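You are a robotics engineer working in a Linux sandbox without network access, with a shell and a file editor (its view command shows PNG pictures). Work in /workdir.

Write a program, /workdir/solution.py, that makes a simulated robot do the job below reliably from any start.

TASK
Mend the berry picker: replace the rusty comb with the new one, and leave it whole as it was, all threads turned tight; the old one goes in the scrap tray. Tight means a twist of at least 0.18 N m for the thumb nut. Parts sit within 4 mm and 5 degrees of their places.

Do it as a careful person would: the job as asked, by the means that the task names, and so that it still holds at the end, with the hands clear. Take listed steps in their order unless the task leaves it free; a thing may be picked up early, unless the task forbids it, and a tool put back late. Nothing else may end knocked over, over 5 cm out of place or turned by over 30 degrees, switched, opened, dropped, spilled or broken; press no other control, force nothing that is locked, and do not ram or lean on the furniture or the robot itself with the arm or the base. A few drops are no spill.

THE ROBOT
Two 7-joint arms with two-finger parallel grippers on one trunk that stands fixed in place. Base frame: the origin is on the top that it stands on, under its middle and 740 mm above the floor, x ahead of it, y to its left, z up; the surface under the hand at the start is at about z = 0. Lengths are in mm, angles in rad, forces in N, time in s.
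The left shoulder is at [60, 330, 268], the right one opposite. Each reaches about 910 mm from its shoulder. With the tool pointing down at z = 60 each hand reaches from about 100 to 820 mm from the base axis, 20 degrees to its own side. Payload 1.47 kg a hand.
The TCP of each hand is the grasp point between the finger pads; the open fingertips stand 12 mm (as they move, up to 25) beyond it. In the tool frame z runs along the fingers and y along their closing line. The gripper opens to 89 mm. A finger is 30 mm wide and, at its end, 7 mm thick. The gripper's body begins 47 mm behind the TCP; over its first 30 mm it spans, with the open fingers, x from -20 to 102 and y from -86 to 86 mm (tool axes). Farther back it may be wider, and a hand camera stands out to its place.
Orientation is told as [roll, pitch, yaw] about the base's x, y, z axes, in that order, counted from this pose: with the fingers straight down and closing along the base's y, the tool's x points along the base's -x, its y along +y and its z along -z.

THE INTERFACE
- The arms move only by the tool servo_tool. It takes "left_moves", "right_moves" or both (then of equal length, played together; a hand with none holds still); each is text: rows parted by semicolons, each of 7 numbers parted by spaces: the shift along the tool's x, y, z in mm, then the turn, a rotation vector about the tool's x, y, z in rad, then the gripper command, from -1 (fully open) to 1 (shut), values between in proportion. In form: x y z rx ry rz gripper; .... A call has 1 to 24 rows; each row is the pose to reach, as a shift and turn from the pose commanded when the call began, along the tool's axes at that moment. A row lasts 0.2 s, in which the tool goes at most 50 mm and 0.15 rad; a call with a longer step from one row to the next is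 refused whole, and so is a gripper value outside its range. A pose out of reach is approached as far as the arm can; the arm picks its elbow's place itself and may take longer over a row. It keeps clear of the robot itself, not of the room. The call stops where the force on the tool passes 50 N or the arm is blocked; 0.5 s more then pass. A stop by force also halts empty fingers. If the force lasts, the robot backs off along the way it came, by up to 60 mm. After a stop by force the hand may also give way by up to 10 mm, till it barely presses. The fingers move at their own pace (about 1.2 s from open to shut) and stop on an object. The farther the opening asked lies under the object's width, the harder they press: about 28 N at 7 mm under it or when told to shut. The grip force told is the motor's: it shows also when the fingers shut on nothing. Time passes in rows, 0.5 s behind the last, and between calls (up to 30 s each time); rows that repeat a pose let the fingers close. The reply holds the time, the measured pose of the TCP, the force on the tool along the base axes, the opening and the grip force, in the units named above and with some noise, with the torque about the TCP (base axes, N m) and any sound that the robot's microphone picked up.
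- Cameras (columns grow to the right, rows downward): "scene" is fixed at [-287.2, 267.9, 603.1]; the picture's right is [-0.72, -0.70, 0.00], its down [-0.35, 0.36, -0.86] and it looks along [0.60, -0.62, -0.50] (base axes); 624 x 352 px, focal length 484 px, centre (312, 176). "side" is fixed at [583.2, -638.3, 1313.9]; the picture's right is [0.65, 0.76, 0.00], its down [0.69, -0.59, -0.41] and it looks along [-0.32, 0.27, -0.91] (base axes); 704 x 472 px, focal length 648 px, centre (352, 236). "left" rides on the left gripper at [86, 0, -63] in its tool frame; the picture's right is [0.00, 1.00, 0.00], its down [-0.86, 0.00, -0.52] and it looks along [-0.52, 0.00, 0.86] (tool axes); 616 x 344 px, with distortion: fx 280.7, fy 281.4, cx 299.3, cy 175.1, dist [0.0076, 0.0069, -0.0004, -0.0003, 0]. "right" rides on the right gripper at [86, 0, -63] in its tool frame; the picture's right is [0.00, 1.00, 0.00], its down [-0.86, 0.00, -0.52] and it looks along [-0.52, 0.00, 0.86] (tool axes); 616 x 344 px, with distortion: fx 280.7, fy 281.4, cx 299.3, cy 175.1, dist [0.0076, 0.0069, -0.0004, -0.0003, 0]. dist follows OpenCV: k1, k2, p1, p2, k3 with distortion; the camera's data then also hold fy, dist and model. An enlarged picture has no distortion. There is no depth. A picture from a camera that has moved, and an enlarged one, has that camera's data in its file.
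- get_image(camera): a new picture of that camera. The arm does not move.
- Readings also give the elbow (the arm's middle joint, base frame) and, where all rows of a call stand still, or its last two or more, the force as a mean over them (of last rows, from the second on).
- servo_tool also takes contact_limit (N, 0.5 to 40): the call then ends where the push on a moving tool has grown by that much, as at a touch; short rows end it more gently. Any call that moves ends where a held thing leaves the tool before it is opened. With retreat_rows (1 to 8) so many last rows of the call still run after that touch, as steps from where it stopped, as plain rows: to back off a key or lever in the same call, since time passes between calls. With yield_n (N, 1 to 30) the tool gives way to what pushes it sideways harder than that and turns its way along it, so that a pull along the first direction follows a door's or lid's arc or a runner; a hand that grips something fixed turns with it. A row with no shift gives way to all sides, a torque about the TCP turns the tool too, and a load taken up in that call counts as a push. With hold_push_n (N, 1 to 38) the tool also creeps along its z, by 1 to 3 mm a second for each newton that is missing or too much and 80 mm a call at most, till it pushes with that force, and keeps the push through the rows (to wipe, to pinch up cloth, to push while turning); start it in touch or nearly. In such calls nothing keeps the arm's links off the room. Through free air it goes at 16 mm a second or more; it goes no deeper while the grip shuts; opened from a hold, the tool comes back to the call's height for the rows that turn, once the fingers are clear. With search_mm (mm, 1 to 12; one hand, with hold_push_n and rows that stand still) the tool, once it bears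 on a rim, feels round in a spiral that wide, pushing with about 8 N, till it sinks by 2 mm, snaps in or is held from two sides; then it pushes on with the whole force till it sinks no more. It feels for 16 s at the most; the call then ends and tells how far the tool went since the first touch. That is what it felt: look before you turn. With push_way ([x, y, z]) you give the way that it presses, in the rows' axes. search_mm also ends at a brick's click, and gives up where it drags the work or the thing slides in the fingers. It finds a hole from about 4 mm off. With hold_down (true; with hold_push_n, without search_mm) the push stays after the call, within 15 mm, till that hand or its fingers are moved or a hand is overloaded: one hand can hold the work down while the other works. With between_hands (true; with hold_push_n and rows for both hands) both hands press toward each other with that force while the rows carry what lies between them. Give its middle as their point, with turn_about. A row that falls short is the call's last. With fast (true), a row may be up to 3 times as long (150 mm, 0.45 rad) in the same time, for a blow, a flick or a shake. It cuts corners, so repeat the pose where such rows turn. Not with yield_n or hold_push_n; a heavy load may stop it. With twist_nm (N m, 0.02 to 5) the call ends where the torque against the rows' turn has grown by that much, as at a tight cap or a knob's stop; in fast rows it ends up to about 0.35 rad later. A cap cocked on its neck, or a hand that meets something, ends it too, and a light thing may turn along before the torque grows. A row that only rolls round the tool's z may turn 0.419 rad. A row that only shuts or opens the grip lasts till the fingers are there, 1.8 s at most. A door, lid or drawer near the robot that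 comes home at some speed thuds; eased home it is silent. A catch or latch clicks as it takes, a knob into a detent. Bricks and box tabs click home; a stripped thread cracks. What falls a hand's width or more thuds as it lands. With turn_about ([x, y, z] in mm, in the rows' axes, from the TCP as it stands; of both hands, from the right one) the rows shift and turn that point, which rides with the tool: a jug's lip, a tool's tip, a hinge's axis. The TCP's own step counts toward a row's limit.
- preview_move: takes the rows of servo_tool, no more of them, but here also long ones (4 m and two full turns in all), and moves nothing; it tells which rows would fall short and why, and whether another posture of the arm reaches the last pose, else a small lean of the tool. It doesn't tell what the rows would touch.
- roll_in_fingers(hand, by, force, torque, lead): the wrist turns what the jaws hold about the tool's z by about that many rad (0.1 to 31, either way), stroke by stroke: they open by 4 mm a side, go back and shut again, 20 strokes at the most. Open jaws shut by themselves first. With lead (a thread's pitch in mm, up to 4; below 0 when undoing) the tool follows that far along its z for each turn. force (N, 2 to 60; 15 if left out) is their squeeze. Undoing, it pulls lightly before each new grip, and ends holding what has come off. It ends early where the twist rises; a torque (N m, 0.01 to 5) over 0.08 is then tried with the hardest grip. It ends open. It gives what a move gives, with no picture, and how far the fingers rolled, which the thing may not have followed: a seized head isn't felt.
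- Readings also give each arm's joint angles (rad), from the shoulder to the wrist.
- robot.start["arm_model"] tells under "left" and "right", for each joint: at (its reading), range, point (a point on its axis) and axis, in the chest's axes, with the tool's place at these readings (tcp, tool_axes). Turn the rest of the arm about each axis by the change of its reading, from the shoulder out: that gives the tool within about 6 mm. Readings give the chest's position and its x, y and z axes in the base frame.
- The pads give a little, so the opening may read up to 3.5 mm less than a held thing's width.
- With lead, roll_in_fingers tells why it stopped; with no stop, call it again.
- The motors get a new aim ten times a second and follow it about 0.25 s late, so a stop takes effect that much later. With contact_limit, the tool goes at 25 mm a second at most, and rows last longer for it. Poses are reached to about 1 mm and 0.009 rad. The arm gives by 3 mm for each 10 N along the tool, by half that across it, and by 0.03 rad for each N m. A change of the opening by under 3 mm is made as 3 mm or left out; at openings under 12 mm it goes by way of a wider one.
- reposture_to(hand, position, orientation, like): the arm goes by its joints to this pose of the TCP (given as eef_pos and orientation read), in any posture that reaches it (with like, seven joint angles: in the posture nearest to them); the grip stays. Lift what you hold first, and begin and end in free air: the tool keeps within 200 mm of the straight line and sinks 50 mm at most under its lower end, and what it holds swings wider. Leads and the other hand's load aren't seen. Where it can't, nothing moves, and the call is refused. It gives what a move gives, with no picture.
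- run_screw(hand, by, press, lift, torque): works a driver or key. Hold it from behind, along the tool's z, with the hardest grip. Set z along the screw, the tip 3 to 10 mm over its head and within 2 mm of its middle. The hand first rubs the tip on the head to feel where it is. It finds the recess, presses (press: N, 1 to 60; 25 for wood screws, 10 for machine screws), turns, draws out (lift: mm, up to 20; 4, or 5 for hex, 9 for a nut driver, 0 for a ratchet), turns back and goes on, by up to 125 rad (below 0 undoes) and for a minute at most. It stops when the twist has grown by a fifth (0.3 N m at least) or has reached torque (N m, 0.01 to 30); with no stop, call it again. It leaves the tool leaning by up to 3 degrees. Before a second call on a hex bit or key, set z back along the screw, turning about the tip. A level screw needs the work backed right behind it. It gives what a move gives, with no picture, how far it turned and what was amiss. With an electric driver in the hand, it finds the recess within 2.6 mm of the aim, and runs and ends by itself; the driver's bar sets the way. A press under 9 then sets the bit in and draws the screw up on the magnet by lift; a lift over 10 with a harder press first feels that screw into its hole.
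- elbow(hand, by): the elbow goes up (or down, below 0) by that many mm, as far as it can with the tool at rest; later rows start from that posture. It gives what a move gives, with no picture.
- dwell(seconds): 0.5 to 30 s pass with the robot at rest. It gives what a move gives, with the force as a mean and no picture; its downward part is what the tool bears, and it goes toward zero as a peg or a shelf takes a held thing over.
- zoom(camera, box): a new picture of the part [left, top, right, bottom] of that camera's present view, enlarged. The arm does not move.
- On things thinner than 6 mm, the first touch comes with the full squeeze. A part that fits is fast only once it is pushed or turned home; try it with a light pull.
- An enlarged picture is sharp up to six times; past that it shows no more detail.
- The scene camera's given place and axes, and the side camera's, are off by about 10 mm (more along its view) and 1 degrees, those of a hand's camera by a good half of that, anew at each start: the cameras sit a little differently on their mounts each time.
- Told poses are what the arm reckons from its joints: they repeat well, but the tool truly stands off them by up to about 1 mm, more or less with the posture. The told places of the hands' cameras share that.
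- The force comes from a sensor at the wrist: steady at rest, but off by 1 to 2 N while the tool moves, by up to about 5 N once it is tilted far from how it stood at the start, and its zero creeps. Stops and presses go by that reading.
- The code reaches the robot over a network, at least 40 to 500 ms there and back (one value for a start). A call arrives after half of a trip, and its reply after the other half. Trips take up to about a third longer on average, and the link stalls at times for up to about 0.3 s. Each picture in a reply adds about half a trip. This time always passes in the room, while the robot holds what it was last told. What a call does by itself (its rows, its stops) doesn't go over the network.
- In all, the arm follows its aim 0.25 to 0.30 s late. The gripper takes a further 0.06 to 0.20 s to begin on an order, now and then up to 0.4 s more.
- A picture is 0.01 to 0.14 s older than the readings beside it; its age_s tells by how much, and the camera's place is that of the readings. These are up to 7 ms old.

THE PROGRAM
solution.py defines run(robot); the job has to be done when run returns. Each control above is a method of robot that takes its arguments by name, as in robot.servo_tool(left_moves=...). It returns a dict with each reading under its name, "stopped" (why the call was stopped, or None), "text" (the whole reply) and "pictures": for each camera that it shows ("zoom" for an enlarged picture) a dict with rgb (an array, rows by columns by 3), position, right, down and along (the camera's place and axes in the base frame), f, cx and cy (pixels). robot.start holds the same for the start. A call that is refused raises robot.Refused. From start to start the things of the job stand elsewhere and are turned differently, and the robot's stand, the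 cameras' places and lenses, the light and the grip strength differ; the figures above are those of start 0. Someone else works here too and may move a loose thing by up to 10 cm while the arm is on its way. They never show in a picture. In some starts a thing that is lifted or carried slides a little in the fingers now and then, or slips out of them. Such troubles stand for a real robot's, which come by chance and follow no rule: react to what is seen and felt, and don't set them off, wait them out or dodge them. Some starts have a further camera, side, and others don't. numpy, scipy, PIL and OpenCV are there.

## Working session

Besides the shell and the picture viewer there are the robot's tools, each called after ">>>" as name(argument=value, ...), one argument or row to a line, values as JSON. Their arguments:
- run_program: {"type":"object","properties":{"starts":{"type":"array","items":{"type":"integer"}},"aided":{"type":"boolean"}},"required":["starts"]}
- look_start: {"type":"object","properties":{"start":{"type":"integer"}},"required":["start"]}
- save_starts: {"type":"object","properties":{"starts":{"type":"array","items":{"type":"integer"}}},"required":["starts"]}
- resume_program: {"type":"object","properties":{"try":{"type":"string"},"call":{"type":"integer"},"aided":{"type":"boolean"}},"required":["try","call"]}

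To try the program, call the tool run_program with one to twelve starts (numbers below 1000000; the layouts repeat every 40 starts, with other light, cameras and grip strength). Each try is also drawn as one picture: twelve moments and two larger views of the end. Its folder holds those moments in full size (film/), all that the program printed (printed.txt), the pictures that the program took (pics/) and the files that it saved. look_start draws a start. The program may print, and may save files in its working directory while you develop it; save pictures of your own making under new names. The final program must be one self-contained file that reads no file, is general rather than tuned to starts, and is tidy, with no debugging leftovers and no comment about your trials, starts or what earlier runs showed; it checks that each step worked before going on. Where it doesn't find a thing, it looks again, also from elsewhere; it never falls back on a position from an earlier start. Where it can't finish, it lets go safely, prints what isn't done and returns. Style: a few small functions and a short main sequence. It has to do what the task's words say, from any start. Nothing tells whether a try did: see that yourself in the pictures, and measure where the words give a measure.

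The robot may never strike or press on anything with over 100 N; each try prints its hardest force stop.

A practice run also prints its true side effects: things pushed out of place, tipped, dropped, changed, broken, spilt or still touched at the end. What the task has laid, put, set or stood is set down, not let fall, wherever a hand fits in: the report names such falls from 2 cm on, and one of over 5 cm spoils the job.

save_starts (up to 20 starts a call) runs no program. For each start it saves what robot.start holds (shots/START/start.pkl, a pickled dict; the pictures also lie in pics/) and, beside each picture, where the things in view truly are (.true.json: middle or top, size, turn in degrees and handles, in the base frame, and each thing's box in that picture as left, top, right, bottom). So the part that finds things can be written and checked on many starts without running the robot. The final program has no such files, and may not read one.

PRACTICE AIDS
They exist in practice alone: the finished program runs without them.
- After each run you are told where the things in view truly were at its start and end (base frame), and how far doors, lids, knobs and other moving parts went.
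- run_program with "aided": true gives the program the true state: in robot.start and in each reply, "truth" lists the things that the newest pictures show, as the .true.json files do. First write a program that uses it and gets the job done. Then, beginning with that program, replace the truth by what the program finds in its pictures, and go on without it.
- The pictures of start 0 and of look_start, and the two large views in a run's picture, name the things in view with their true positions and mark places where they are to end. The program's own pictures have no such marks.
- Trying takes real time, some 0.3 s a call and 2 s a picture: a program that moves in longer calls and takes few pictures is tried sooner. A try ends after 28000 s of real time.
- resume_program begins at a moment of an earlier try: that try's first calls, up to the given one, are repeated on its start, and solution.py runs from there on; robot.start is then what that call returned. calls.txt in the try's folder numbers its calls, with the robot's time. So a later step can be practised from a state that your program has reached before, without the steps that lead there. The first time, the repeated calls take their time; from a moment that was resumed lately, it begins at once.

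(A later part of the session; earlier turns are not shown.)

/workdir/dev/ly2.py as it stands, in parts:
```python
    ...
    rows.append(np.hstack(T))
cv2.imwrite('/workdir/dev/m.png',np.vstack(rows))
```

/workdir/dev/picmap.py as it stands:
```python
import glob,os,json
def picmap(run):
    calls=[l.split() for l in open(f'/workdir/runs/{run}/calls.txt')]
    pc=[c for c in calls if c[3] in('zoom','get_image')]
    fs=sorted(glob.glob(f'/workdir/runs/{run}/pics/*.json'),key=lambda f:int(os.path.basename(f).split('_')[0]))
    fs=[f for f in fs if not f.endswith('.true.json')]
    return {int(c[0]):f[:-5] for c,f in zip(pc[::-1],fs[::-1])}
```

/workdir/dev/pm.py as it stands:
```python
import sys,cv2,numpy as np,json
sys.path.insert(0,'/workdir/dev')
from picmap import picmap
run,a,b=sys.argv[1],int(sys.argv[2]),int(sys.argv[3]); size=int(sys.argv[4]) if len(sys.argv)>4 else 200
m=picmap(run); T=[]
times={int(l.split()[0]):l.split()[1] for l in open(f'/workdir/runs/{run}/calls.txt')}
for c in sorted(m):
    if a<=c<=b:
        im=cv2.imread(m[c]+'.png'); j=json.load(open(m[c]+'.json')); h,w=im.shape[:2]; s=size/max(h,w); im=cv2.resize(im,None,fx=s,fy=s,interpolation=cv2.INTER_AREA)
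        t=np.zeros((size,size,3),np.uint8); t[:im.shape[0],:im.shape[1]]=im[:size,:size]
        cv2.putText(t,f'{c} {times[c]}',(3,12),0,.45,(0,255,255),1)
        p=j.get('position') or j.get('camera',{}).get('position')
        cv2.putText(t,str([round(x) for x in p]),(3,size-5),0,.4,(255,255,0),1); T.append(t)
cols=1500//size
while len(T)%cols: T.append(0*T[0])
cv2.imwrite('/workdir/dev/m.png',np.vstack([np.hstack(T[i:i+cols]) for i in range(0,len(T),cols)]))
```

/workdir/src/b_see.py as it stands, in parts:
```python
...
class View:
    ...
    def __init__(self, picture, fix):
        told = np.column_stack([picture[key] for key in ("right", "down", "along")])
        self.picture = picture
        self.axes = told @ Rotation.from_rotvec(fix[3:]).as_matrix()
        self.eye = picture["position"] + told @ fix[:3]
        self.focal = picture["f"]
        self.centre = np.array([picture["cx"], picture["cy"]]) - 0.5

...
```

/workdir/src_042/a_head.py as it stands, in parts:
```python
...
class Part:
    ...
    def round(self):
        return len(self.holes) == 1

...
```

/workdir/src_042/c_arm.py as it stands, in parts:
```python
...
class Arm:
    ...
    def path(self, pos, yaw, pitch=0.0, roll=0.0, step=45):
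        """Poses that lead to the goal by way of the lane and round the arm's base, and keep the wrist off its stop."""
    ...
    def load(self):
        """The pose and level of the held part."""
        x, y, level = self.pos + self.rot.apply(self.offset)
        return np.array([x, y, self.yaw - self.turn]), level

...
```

>>> run_program(
  starts=[224,225,226,227,228,229,230,231,232,233,234,235],
)

```text
start 224: the program ran to its end; ended at 1214 s after 565 calls; force stops 0; side effects: none; picture: runs/045_start224/film.png
truly, at the start (base frame, mm): new comb middle [248.0, -267.0, 7.0], turned -67.0 degrees; picker hood middle [215.0, -100.0, 51.0], turned -90.0 degrees; picker handle middle [217.0, -100.0, 106.0], turned -90.0 degrees; thumb nut middle [170.0, -54.0, 92.0], turned -90.0 degrees; thumb nut middle [170.0, -146.0, 92.0], turned -90.0 degrees; rusty comb middle [128.0, -100.0, 19.0], turned -90.0 degrees; scrap tray top [222.0, -529.0, 4.0], turned -89.0 degrees; picker leaflet middle [467.0, -263.0, 133.0], turned -83.0 degrees; picker sole middle [215.0, -100.0, 49.0], turned -90.0 degrees; scrap tray middle [222.0, -529.0, 11.0], turned -89.0 degrees; berry punnet middle [570.0, -700.0, 35.0], turned -90.0 degrees; berry punnet middle [570.0, 200.0, 35.0], turned -90.0 degrees
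truly, at the end (base frame, mm): new comb middle [128.0, -102.0, 19.0], turned -89.0 degrees; picker hood middle [214.0, -100.0, 51.0], turned -90.0 degrees; picker handle middle [217.0, -100.0, 106.0], turned -89.0 degrees; thumb nut middle [170.0, -54.0, 92.0], turned -159.0 degrees; thumb nut middle [171.0, -146.0, 92.0], turned -116.0 degrees; rusty comb middle [219.0, -529.0, 11.0], turned -90.0 degrees; scrap tray top [222.0, -529.0, 4.0], turned -89.0 degrees; picker sole middle [215.0, -100.0, 49.0], turned -89.0 degrees; picker leaflet middle [467.0, -263.0, 133.0], turned -83.0 degrees
The picker is mended.

start 225: the program ran to its end; ended at 1268 s after 594 calls; force stops 0; side effects: none; picture: runs/045_start225/film.png
truly, at the start (base frame, mm): new comb middle [232.0, -297.0, 7.0], turned 153.0 degrees; picker hood middle [215.0, -100.0, 51.0], turned -90.0 degrees; picker handle middle [217.0, -100.0, 106.0], turned -90.0 degrees; thumb nut middle [170.0, -54.0, 92.0], turned -90.0 degrees; thumb nut middle [170.0, -146.0, 92.0], turned -90.0 degrees; rusty comb middle [128.0, -100.0, 19.0], turned -90.0 degrees; scrap tray top [223.0, -502.0, 4.0], turned -65.0 degrees; picker leaflet middle [483.0, -205.0, 133.0], turned -93.0 degrees; picker sole middle [215.0, -100.0, 49.0], turned -90.0 degrees; scrap tray middle [223.0, -502.0, 11.0], turned -65.0 degrees; berry punnet middle [570.0, 200.0, 35.0], turned -90.0 degrees
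truly, at the end (base frame, mm): new comb middle [129.0, -102.0, 19.0], turned -88.0 degrees; picker hood middle [216.0, -100.0, 51.0], turned -89.0 degrees; picker handle middle [216.0, -98.0, 106.0], turned -88.0 degrees; thumb nut middle [169.0, -55.0, 92.0], turned -162.0 degrees; thumb nut middle [171.0, -147.0, 92.0], turned -140.0 degrees; rusty comb middle [221.0, -500.0, 11.0], turned -68.0 degrees; scrap tray top [223.0, -502.0, 4.0], turned -65.0 degrees; picker sole middle [215.0, -100.0, 49.0], turned -89.0 degrees; picker leaflet middle [483.0, -205.0, 133.0], turned -93.0 degrees
The picker is mended.

start 226: the program ran to its end; ended at 1176 s after 574 calls; force stops 0; side effects: none; picture: runs/045_start226/film.png
truly, at the start (base frame, mm): new comb middle [269.0, -283.0, 7.0], turned -128.0 degrees; picker hood middle [215.0, -100.0, 51.0], turned -90.0 degrees; picker handle middle [217.0, -100.0, 106.0], turned -90.0 degrees; thumb nut middle [170.0, -54.0, 92.0], turned -90.0 degrees; thumb nut middle [170.0, -146.0, 92.0], turned -90.0 degrees; rusty comb middle [128.0, -100.0, 19.0], turned -90.0 degrees; scrap tray top [208.0, -527.0, 4.0], turned -106.0 degrees; picker sole middle [215.0, -100.0, 49.0], turned -90.0 degrees; picker leaflet middle [539.0, -187.0, 133.0], turned -94.0 degrees; scrap tray middle [208.0, -527.0, 11.0], turned -106.0 degrees; berry punnet middle [570.0, -700.0, 35.0], turned -90.0 degrees
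truly, at the end (base frame, mm): new comb middle [130.0, -100.0, 19.0], turned -89.0 degrees; picker hood middle [216.0, -99.0, 51.0], turned -89.0 degrees; picker handle middle [218.0, -100.0, 106.0], turned -89.0 degrees; thumb nut middle [170.0, -54.0, 92.0], turned 126.0 degrees; thumb nut middle [171.0, -146.0, 92.0], turned 163.0 degrees; rusty comb middle [203.0, -523.0, 11.0], turned -105.0 degrees; scrap tray top [208.0, -527.0, 4.0], turned -106.0 degrees; picker sole middle [216.0, -99.0, 49.0], turned -90.0 degrees; picker leaflet middle [539.0, -187.0, 133.0], turned -94.0 degrees
The picker is mended.

start 227: the program ran to its end; ended at 1197 s after 582 calls; force stops 0; side effects: none; picture: runs/045_start227/film.png
truly, at the start (base frame, mm): new comb middle [238.0, -298.0, 7.0], turned -160.0 degrees; picker hood middle [215.0, -100.0, 51.0], turned -90.0 degrees; picker handle middle [217.0, -100.0, 106.0], turned -90.0 degrees; thumb nut middle [170.0, -54.0, 92.0], turned -90.0 degrees; thumb nut middle [170.0, -146.0, 92.0], turned -90.0 degrees; rusty comb middle [128.0, -100.0, 19.0], turned -90.0 degrees; scrap tray top [219.0, -503.0, 4.0], turned -95.0 degrees; picker leaflet middle [468.0, -319.0, 133.0], turned -101.0 degrees; scrap tray middle [219.0, -503.0, 11.0], turned -95.0 degrees; picker sole middle [215.0, -100.0, 49.0], turned -90.0 degrees; berry punnet middle [570.0, -700.0, 35.0], turned -90.0 degrees; berry punnet middle [570.0, 200.0, 35.0], turned -90.0 degrees
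truly, at the end (base frame, mm): new comb middle [129.0, -101.0, 19.0], turned -90.0 degrees; picker hood middle [215.0, -100.0, 51.0], turned -90.0 degrees; picker handle middle [217.0, -101.0, 106.0], turned -90.0 degrees; thumb nut middle [170.0, -54.0, 92.0], turned 147.0 degrees; thumb nut middle [170.0, -146.0, 92.0], turned -106.0 degrees; rusty comb middle [216.0, -505.0, 11.0], turned -98.0 degrees; scrap tray top [219.0, -503.0, 4.0], turned -95.0 degrees; picker sole middle [215.0, -100.0, 49.0], turned -90.0 degrees; picker leaflet middle [468.0, -319.0, 133.0], turned -101.0 degrees
The picker is mended.

start 228: the program ran to its end; ended at 1132 s after 571 calls; force stops 0; side effects: none; picture: runs/045_start228/film.png
truly, at the start (base frame, mm): new comb middle [307.0, -339.0, 7.0], turned -41.0 degrees; picker hood middle [215.0, -100.0, 51.0], turned -90.0 degrees; picker handle middle [217.0, -100.0, 106.0], turned -90.0 degrees; thumb nut middle [170.0, -54.0, 92.0], turned -90.0 degrees; thumb nut middle [170.0, -146.0, 92.0], turned -90.0 degrees; rusty comb middle [128.0, -100.0, 19.0], turned -90.0 degrees; scrap tray top [215.0, -538.0, 4.0], turned -99.0 degrees; picker sole middle [215.0, -100.0, 49.0], turned -90.0 degrees; picker leaflet middle [534.0, -325.0, 133.0], turned -84.0 degrees; berry punnet middle [570.0, 200.0, 35.0], turned -90.0 degrees; scrap tray middle [215.0, -538.0, 11.0], turned -99.0 degrees; berry punnet middle [570.0, -700.0, 35.0], turned -90.0 degrees
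truly, at the end (base frame, mm): new comb middle [129.0, -102.0, 19.0], turned -89.0 degrees; picker hood middle [215.0, -100.0, 51.0], turned -89.0 degrees; picker handle middle [216.0, -100.0, 106.0], turned -89.0 degrees; thumb nut middle [169.0, -55.0, 92.0], turned 161.0 degrees; thumb nut middle [171.0, -147.0, 92.0], turned -106.0 degrees; rusty comb middle [212.0, -536.0, 11.0], turned -97.0 degrees; scrap tray top [215.0, -538.0, 4.0], turned -99.0 degrees; picker sole middle [215.0, -100.0, 49.0], turned -89.0 degrees
The picker is mended.

start 229: the program ran to its end; ended at 1288 s after 663 calls; force stops 0; side effects: none; picture: runs/045_start229/film.png
truly, at the start (base frame, mm): new comb middle [208.0, 28.0, 7.0], turned -35.0 degrees; picker hood middle [265.0, 250.0, 51.0], turned -90.0 degrees; picker handle middle [267.0, 250.0, 106.0], turned -90.0 degrees; thumb nut middle [220.0, 296.0, 92.0], turned -90.0 degrees; thumb nut middle [220.0, 204.0, 92.0], turned -90.0 degrees; rusty comb middle [178.0, 250.0, 19.0], turned -90.0 degrees; scrap tray top [275.0, -179.0, 4.0], turned -101.0 degrees; picker leaflet middle [559.0, 135.0, 133.0], turned -79.0 degrees; picker sole middle [265.0, 250.0, 49.0], turned -90.0 degrees; berry punnet middle [620.0, 550.0, 35.0], turned -90.0 degrees; scrap tray middle [275.0, -179.0, 11.0], turned -101.0 degrees
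truly, at the end (base frame, mm): new comb middle [177.0, 251.0, 19.0], turned -90.0 degrees; picker hood middle [263.0, 251.0, 51.0], turned -90.0 degrees; picker handle middle [266.0, 252.0, 106.0], turned -90.0 degrees; thumb nut middle [219.0, 297.0, 92.0], turned -62.0 degrees; thumb nut middle [219.0, 205.0, 92.0], turned 152.0 degrees; rusty comb middle [284.0, -181.0, 11.0], turned 83.0 degrees; scrap tray top [275.0, -179.0, 4.0], turned -101.0 degrees; picker sole middle [264.0, 251.0, 49.0], turned -90.0 degrees; picker leaflet middle [559.0, 135.0, 133.0], turned -79.0 degrees
The picker is mended.

start 230: the program ran to its end; ended at 1527 s after 788 calls; force stops 0; side effects: none; picture: runs/045_start230/film.png
truly, at the start (base frame, mm): new comb middle [351.0, -266.0, 7.0], turned -5.0 degrees; picker hood middle [215.0, -100.0, 51.0], turned -90.0 degrees; picker handle middle [217.0, -100.0, 106.0], turned -90.0 degrees; thumb nut middle [170.0, -54.0, 92.0], turned -90.0 degrees; thumb nut middle [170.0, -146.0, 92.0], turned -90.0 degrees; rusty comb middle [128.0, -100.0, 19.0], turned -90.0 degrees; scrap tray top [269.0, -493.0, 4.0], turned -56.0 degrees; scrap tray middle [269.0, -493.0, 11.0], turned -56.0 degrees; picker leaflet middle [550.0, -257.0, 133.0], turned -90.0 degrees; picker sole middle [215.0, -100.0, 49.0], turned -90.0 degrees; berry punnet middle [570.0, -700.0, 35.0], turned -90.0 degrees; berry punnet middle [570.0, 200.0, 35.0], turned -90.0 degrees
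truly, at the end (base frame, mm): new comb middle [128.0, -98.0, 19.0], turned -91.0 degrees; picker hood middle [216.0, -101.0, 51.0], turned -91.0 degrees; picker handle middle [218.0, -100.0, 106.0], turned -91.0 degrees; thumb nut middle [171.0, -53.0, 92.0], turned 142.0 degrees; thumb nut middle [169.0, -145.0, 92.0], turned -138.0 degrees; rusty comb middle [266.0, -494.0, 11.0], turned -60.0 degrees; scrap tray top [269.0, -493.0, 4.0], turned -56.0 degrees; picker sole middle [215.0, -100.0, 49.0], turned -91.0 degrees
The picker is mended.

start 231: the program ran to its end; ended at 1315 s after 601 calls; force stops 0; side effects: none; picture: runs/045_start231/film.png
truly, at the start (base frame, mm): new comb middle [240.0, -304.0, 7.0], turned -153.0 degrees; picker hood middle [215.0, -100.0, 51.0], turned -90.0 degrees; picker handle middle [217.0, -100.0, 106.0], turned -90.0 degrees; thumb nut middle [170.0, -54.0, 92.0], turned -90.0 degrees; thumb nut middle [170.0, -146.0, 92.0], turned -90.0 degrees; rusty comb middle [128.0, -100.0, 19.0], turned -90.0 degrees; scrap tray top [272.0, -532.0, 4.0], turned -114.0 degrees; picker leaflet middle [525.0, -195.0, 133.0], turned -96.0 degrees; scrap tray middle [272.0, -532.0, 11.0], turned -114.0 degrees; berry punnet middle [570.0, 200.0, 35.0], turned -90.0 degrees; picker sole middle [215.0, -100.0, 49.0], turned -90.0 degrees; berry punnet middle [570.0, -700.0, 35.0], turned -90.0 degrees
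truly, at the end (base frame, mm): new comb middle [128.0, -103.0, 19.0], turned -88.0 degrees; picker hood middle [215.0, -100.0, 51.0], turned -89.0 degrees; picker handle middle [217.0, -99.0, 106.0], turned -89.0 degrees; thumb nut middle [169.0, -54.0, 92.0], turned 148.0 degrees; thumb nut middle [170.0, -146.0, 92.0], turned -160.0 degrees; rusty comb middle [272.0, -529.0, 11.0], turned -113.0 degrees; scrap tray top [272.0, -532.0, 4.0], turned -114.0 degrees; picker sole middle [215.0, -100.0, 49.0], turned -89.0 degrees; picker leaflet middle [525.0, -195.0, 133.0], turned -96.0 degrees
The picker is mended.

start 232: the program ran to its end; ended at 1368 s after 672 calls; force stops 0; side effects: none; picture: runs/045_start232/film.png
truly, at the start (base frame, mm): new comb middle [242.0, -327.0, 7.0], turned -55.0 degrees; picker hood middle [215.0, -100.0, 51.0], turned -90.0 degrees; picker handle middle [217.0, -100.0, 106.0], turned -90.0 degrees; thumb nut middle [170.0, -54.0, 92.0], turned -90.0 degrees; thumb nut middle [170.0, -146.0, 92.0], turned -90.0 degrees; rusty comb middle [128.0, -100.0, 19.0], turned -90.0 degrees; scrap tray top [236.0, -530.0, 4.0], turned -103.0 degrees; picker leaflet middle [506.0, -199.0, 133.0], turned -85.0 degrees; picker sole middle [215.0, -100.0, 49.0], turned -90.0 degrees; scrap tray middle [236.0, -530.0, 11.0], turned -103.0 degrees; berry punnet middle [570.0, 200.0, 35.0], turned -90.0 degrees; berry punnet middle [570.0, -700.0, 35.0], turned -90.0 degrees
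truly, at the end (base frame, mm): new comb middle [129.0, -101.0, 19.0], turned -90.0 degrees; picker hood middle [215.0, -99.0, 51.0], turned -90.0 degrees; picker handle middle [217.0, -99.0, 106.0], turned -90.0 degrees; thumb nut middle [170.0, -54.0, 92.0], turned 7.0 degrees; thumb nut middle [170.0, -146.0, 92.0], turned -180.0 degrees; rusty comb middle [236.0, -529.0, 11.0], turned -105.0 degrees; scrap tray top [236.0, -530.0, 4.0], turned -103.0 degrees; picker sole middle [215.0, -99.0, 49.0], turned -90.0 degrees; picker leaflet middle [506.0, -199.0, 133.0], turned -85.0 degrees
The picker is mended.

start 233: the program ran to its end; ended at 1218 s after 583 calls; force stops 0; side effects: none; picture: runs/045_start233/film.png
truly, at the start (base frame, mm): new comb middle [272.0, -316.0, 7.0], turned 143.0 degrees; picker hood middle [215.0, -100.0, 51.0], turned -90.0 degrees; picker handle middle [217.0, -100.0, 106.0], turned -90.0 degrees; thumb nut middle [170.0, -54.0, 92.0], turned -90.0 degrees; thumb nut middle [170.0, -146.0, 92.0], turned -90.0 degrees; rusty comb middle [128.0, -100.0, 19.0], turned -90.0 degrees; scrap tray top [172.0, -517.0, 4.0], turned -103.0 degrees; scrap tray middle [172.0, -517.0, 11.0], turned -103.0 degrees; picker sole middle [215.0, -100.0, 49.0], turned -90.0 degrees; picker leaflet middle [509.0, -235.0, 133.0], turned -80.0 degrees; berry punnet middle [570.0, -700.0, 35.0], turned -90.0 degrees
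truly, at the end (base frame, mm): new comb middle [128.0, -101.0, 19.0], turned -89.0 degrees; picker hood middle [215.0, -100.0, 51.0], turned -89.0 degrees; picker handle middle [217.0, -101.0, 106.0], turned -89.0 degrees; thumb nut middle [169.0, -55.0, 92.0], turned -150.0 degrees; thumb nut middle [171.0, -147.0, 92.0], turned 145.0 degrees; rusty comb middle [171.0, -517.0, 11.0], turned -105.0 degrees; scrap tray top [172.0, -517.0, 4.0], turned -103.0 degrees; picker sole middle [215.0, -100.0, 49.0], turned -89.0 degrees; picker leaflet middle [509.0, -235.0, 133.0], turned -80.0 degrees
The picker is mended.

start 234: the program ran to its end; ended at 1213 s after 575 calls; force stops 0; side effects: none; picture: runs/045_start234/film.png
truly, at the start (base frame, mm): new comb middle [217.0, -300.0, 7.0], turned 51.0 degrees; picker hood middle [215.0, -100.0, 51.0], turned -90.0 degrees; picker handle middle [217.0, -100.0, 106.0], turned -90.0 degrees; thumb nut middle [170.0, -54.0, 92.0], turned -90.0 degrees; thumb nut middle [170.0, -146.0, 92.0], turned -90.0 degrees; rusty comb middle [128.0, -100.0, 19.0], turned -90.0 degrees; scrap tray top [158.0, -496.0, 4.0], turned -77.0 degrees; picker leaflet middle [510.0, -278.0, 133.0], turned -77.0 degrees; berry punnet middle [570.0, 200.0, 35.0], turned -90.0 degrees; scrap tray middle [158.0, -496.0, 11.0], turned -77.0 degrees; berry punnet middle [570.0, -700.0, 35.0], turned -90.0 degrees; picker sole middle [215.0, -100.0, 49.0], turned -90.0 degrees
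truly, at the end (base frame, mm): new comb middle [128.0, -102.0, 19.0], turned -89.0 degrees; picker hood middle [214.0, -100.0, 51.0], turned -89.0 degrees; picker handle middle [217.0, -101.0, 106.0], turned -89.0 degrees; thumb nut middle [169.0, -55.0, 92.0], turned -154.0 degrees; thumb nut middle [171.0, -147.0, 92.0], turned -101.0 degrees; rusty comb middle [154.0, -496.0, 11.0], turned -75.0 degrees; scrap tray top [158.0, -496.0, 4.0], turned -77.0 degrees; picker sole middle [215.0, -100.0, 49.0], turned -89.0 degrees
The picker is mended.

start 235: the program ran to its end; ended at 1455 s after 731 calls; force stops 0; side effects: none; picture: runs/045_start235/film.png
truly, at the start (base frame, mm): new comb middle [181.0, 65.0, 7.0], turned 99.0 degrees; picker hood middle [265.0, 250.0, 51.0], turned -90.0 degrees; picker handle middle [267.0, 250.0, 106.0], turned -90.0 degrees; thumb nut middle [220.0, 296.0, 92.0], turned -90.0 degrees; thumb nut middle [220.0, 204.0, 92.0], turned -90.0 degrees; rusty comb middle [178.0, 250.0, 19.0], turned -90.0 degrees; scrap tray top [262.0, -174.0, 4.0], turned -101.0 degrees; picker leaflet middle [519.0, 108.0, 133.0], turned -100.0 degrees; berry punnet middle [620.0, 550.0, 35.0], turned -90.0 degrees; picker sole middle [265.0, 250.0, 49.0], turned -90.0 degrees; scrap tray middle [262.0, -174.0, 11.0], turned -101.0 degrees
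truly, at the end (base frame, mm): new comb middle [178.0, 252.0, 19.0], turned -90.0 degrees; picker hood middle [264.0, 251.0, 51.0], turned -90.0 degrees; picker handle middle [266.0, 251.0, 106.0], turned -89.0 degrees; thumb nut middle [219.0, 297.0, 92.0], turned 110.0 degrees; thumb nut middle [219.0, 205.0, 92.0], turned -166.0 degrees; rusty comb middle [270.0, -177.0, 11.0], turned 82.0 degrees; scrap tray top [262.0, -174.0, 4.0], turned -101.0 degrees; picker sole middle [264.0, 251.0, 49.0], turned -90.0 degrees; picker leaflet middle [519.0, 108.0, 133.0], turned -100.0 degrees
The picker is mended.
```

```bash
cd /workdir; cp solution.py final_045.py; cp -r src src_045; for s in 224 225 226 227 228 229 230 231 232 233 234 235; do echo $s calls $(wc -l < runs/045_start$s/calls.txt) roll $(grep -c roll_in runs/045_start$s/calls.txt) img $(grep -c get_image runs/045_start$s/calls.txt) repost $(grep -c reposture runs/045_start$s/calls.txt) "at" $(grep get_image runs/045_start$s/calls.txt | awk '{printf "%s ", $1}'); done
```

```text
224 calls 565 roll 5 img 6 repost 6 at 9 37 41 45 229 262
225 calls 594 roll 5 img 7 repost 6 at 9 37 41 45 233 266 348
226 calls 574 roll 5 img 6 repost 6 at 9 37 41 45 237 274
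227 calls 582 roll 4 img 7 repost 6 at 9 37 41 45 231 266 539
228 calls 571 roll 4 img 6 repost 6 at 9 37 41 45 235 270
229 calls 663 roll 4 img 7 repost 2 at 9 37 41 45 261 298 367
230 calls 788 roll 6 img 10 repost 6 at 9 37 41 45 233 266 562 624 686 739
231 calls 601 roll 5 img 7 repost 6 at 9 37 41 45 231 268 395
232 calls 672 roll 4 img 10 repost 6 at 9 37 41 45 95 268 303 350 587 591
233 calls 583 roll 6 img 6 repost 6 at 9 37 41 45 231 266
234 calls 575 roll 5 img 6 repost 6 at 9 37 41 45 229 262
235 calls 731 roll 5 img 8 repost 2 at 9 37 41 45 256 289 353 416
```

View /workdir/runs/045_start230/film.png

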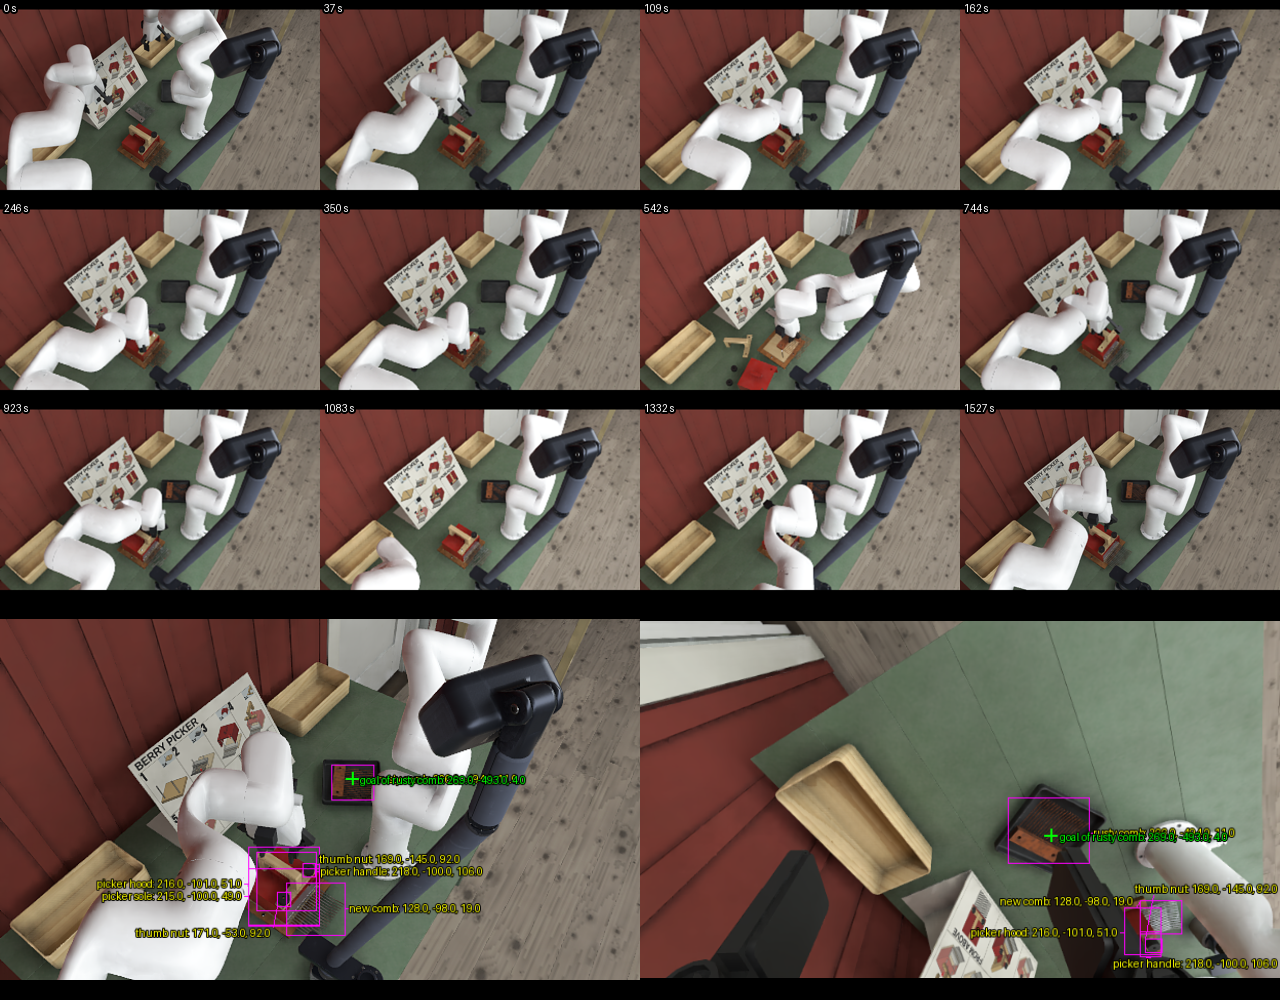

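```bash
cd /workdir; cat > dev/ev.py <<'E'
import sys,cv2,numpy as np,json
sys.path.insert(0,'/workdir/dev')
from picmap import picmap
ev=[(225,348),(227,539),(229,367),(231,395),(230,562),(230,624),(232,95),(232,350),(232,587),(235,353),(235,416)]
for part,name in ((ev[:6],'m'),(ev[6:],'m2')):
    rows=[]
    for s,c in part:
        run=f'045_start{s}'; m=picmap(run); ks=sorted(m); i=ks.index(c); T=[]
        for k in ks[i-4:i+2]:
            im=cv2.imread(m[k]+'.png'); w=360 if k==c else 228
            t=np.zeros((200,w,3),np.uint8); h0,w0=im.shape[:2]; f=min(w/w0,200/h0); im=cv2.resize(im,None,fx=f,fy=f,interpolation=cv2.INTER_AREA); t[:im.shape[0],:im.shape[1]]=im[:200,:w]
            j=json.load(open(m[k]+'.json')); p=j.get('position') or j.get('camera',{}).get('position')
            cv2.putText(t,f'{s} c{k}',(3,12),0,.45,(0,255,255),1); cv2.putText(t,str([round(x) for x in p]),(3,195),0,.4,(255,255,0),1); T.append(t)
        rows.append(np.hstack(T))
    cv2.imwrite(f'/workdir/dev/{name}.png',np.vstack(rows))
E
python3 dev/ev.py
```

```text
(no output)
```

View /workdir/dev/m.png

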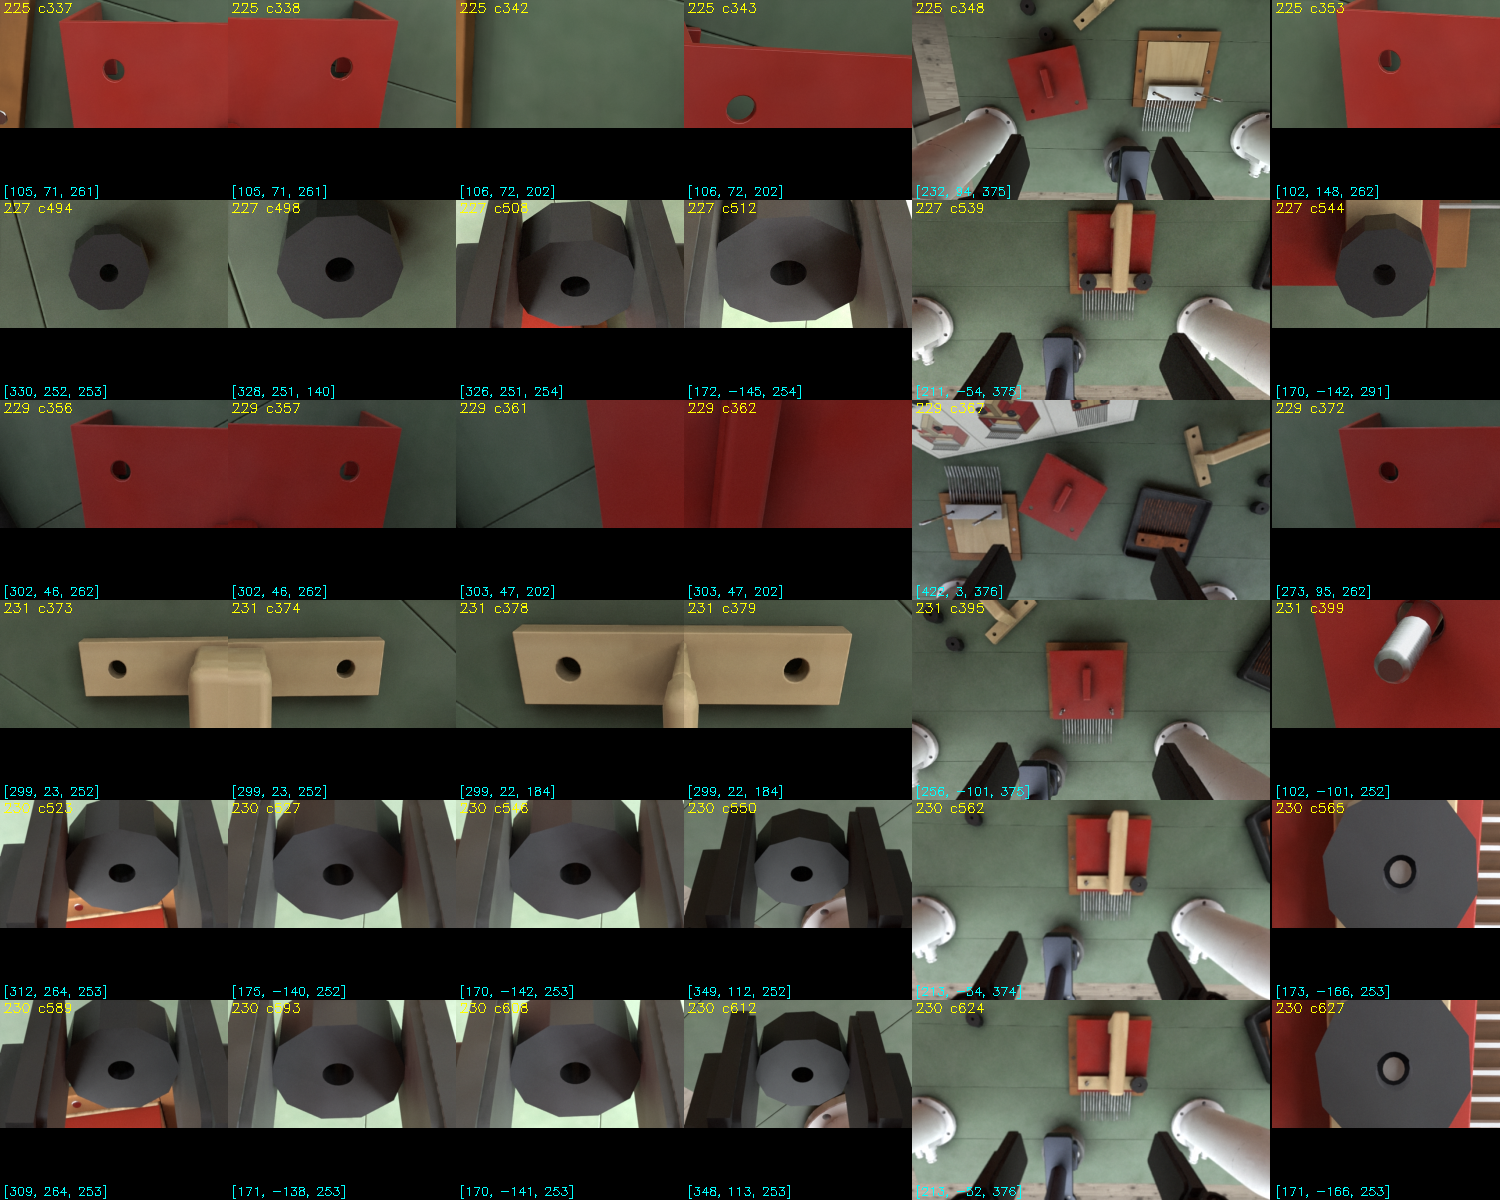

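View /workdir/dev/m2.png

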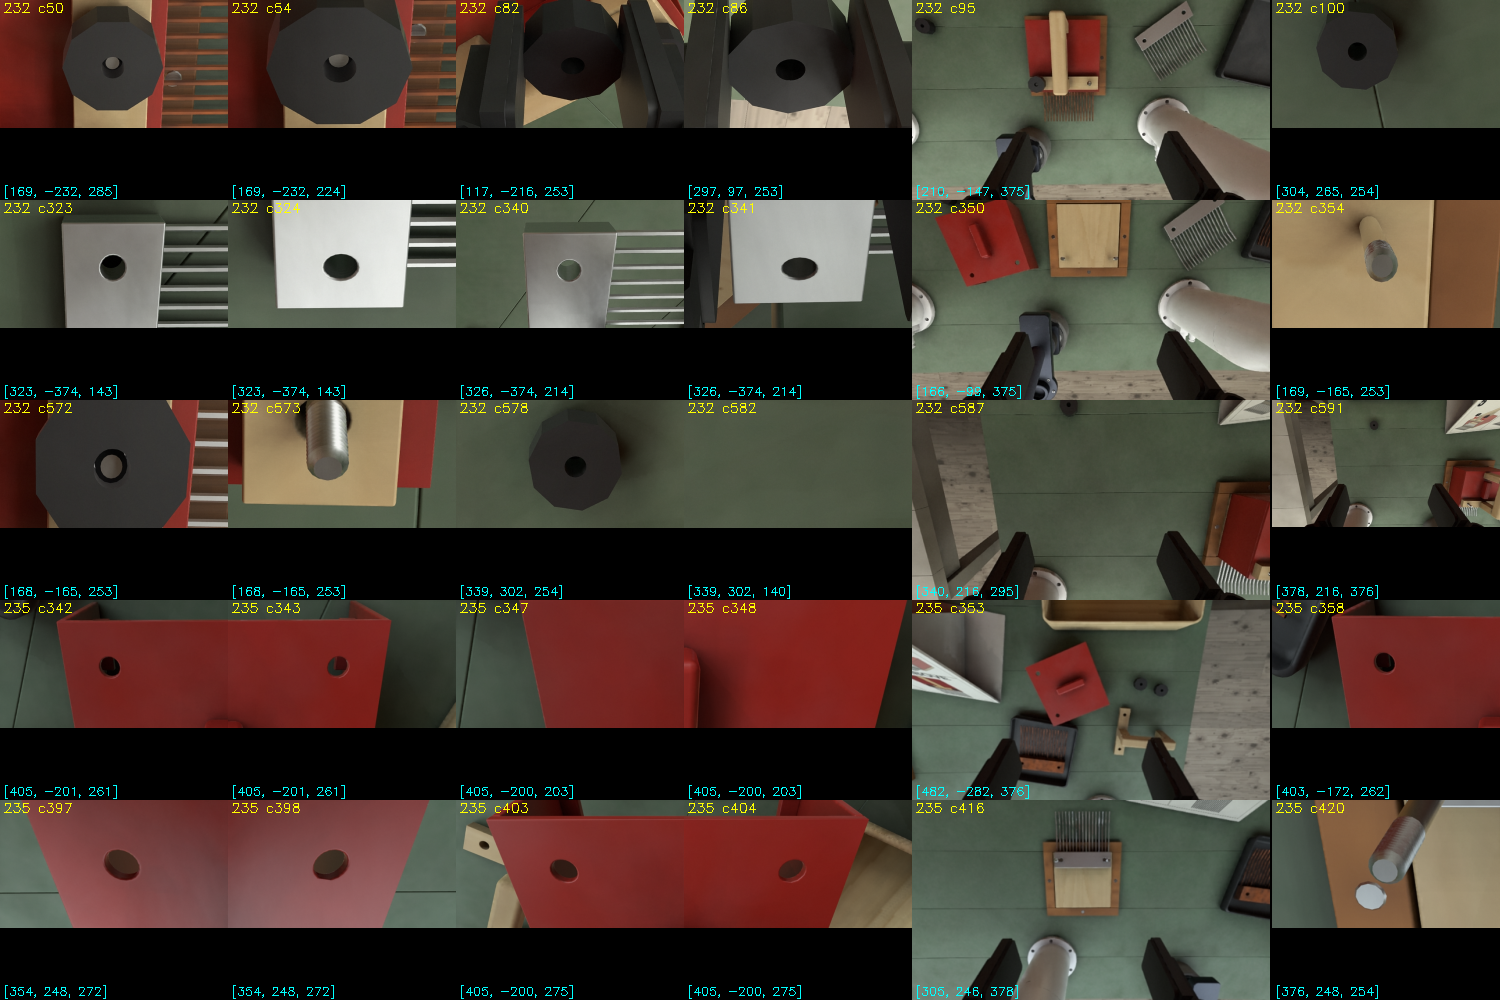

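```bash
cd /workdir; python3 dev/pm.py 045_start230 495 760 250; awk '$1>=526 && $1<=560 {printf "%s:%s:%s ", $1,$2,substr($4,1,5)}' runs/045_start230/calls.txt; echo; awk '$1>=592 && $1<=622 {printf "%s:%s:%s ", $1,$2,substr($4,1,5)}' runs/045_start230/calls.txt; echo;  awk '$1>=650 && $1<=742 {printf "%s:%s:%s ", $1,$2,substr($4,1,5)}' runs/045_start230/calls.txt
```

```text
526:1010.0:dwell 527:1010.1:zoom 528:1011.3:servo 529:1012.1:servo 530:1013.2:dwell 531:1014.1:servo 532:1015.2:dwell 533:1016.1:servo 534:1017.2:dwell 535:1018.5:servo 536:1019.6:dwell 537:1026.0:servo 538:1027.1:dwell 539:1028.2:dwell 540:1029.4:servo 541:1030.6:dwell 542:1031.6:servo 543:1032.9:servo 544:1034.0:dwell 545:1035.2:dwell 546:1035.3:zoom 547:1038.2:servo 548:1039.4:dwell 549:1040.5:dwell 550:1040.6:zoom 551:1046.2:servo 552:1049.6:servo 553:1051.9:servo 554:1053.1:dwell 555:1054.3:servo 556:1056.2:servo 557:1057.3:servo 558:1058.3:servo 559:1059.2:servo 560:1061.7:servo 
592:1108.7:dwell 593:1108.8:zoom 594:1109.9:servo 595:1110.8:servo 596:1111.9:dwell 597:1113.1:servo 598:1114.2:dwell 599:1120.5:servo 600:1121.7:dwell 601:1122.8:dwell 602:1123.9:servo 603:1125.0:dwell 604:1126.1:servo 605:1127.4:servo 606:1128.5:dwell 607:1129.7:dwell 608:1129.8:zoom 609:1132.7:servo 610:1133.9:dwell 611:1135.0:dwell 612:1135.1:zoom 613:1140.7:servo 614:1144.1:servo 615:1146.7:servo 616:1147.8:dwell 617:1149.2:servo 618:1151.1:servo 619:1152.2:servo 620:1153.3:servo 621:1154.2:servo 622:1156.6:servo 
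650:1199.8:dwell 651:1200.0:zoom 652:1201.1:servo 653:1202.0:servo 654:1203.1:dwell 655:1204.0:servo 656:1205.1:dwell 657:1206.0:servo 658:1207.1:dwell 659:1208.2:servo 660:1209.3:dwell 661:1215.6:servo 662:1216.8:dwell 663:1217.9:dwell 664:1219.0:servo 665:1220.2:dwell 666:1221.2:servo 667:1222.5:servo 668:1223.6:dwell 669:1224.8:dwell 670:1224.9:zoom 671:1227.8:servo 672:1229.0:dwell 673:1230.1:dwell 674:1230.2:zoom 675:1235.8:servo 676:1239.4:servo 677:1241.8:servo 678:1242.9:dwell 679:1244.4:servo 680:1246.2:servo 681:1247.3:servo 682:1248.4:servo 683:1249.3:servo 684:1251.7:servo 685:1252.8:dwell 686:1253.0:get_i 687:1256.5:servo 688:1257.7:dwell 689:1257.8:zoom 690:1258.0:zoom 691:1258.2:previ 692:1259.9:servo 693:1264.9:servo 694:1266.0:dwell 695:1266.2:zoom 696:1267.2:servo 697:1272.4:servo 698:1273.6:dwell 699:1273.7:zoom 700:1275.0:servo 701:1275.9:servo 702:1276.8:servo 703:1277.9:dwell 704:1281.0:servo 705:1282.6:servo 706:1284.5:servo 707:1285.6:dwell 708:1286.8:dwell 709:1286.9:zoom 710:1292.2:servo 711:1293.4:dwell 712:1294.5:dwell 713:1294.6:zoom 714:1295.8:servo 715:1296.7:servo 716:1297.8:dwell 717:1298.7:servo 718:1299.8:dwell 719:1300.7:servo 720:1301.8:dwell 721:1303.0:servo 722:1304.1:dwell 723:1310.3:servo 724:1311.5:dwell 725:1312.6:dwell 726:1313.7:servo 727:1314.8:dwell 728:1315.9:servo 729:1317.0:dwell 730:1318.5:servo 731:1319.6:dwell 732:1320.8:servo 733:1322.1:servo 734:1323.2:servo 735:1324.2:servo 736:1325.0:servo 737:1328.1:servo 738:1329.2:dwell 739:1329.4:get_i 740:1332.0:servo 741:1335.0:servo 742:1336.0:servo 
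```

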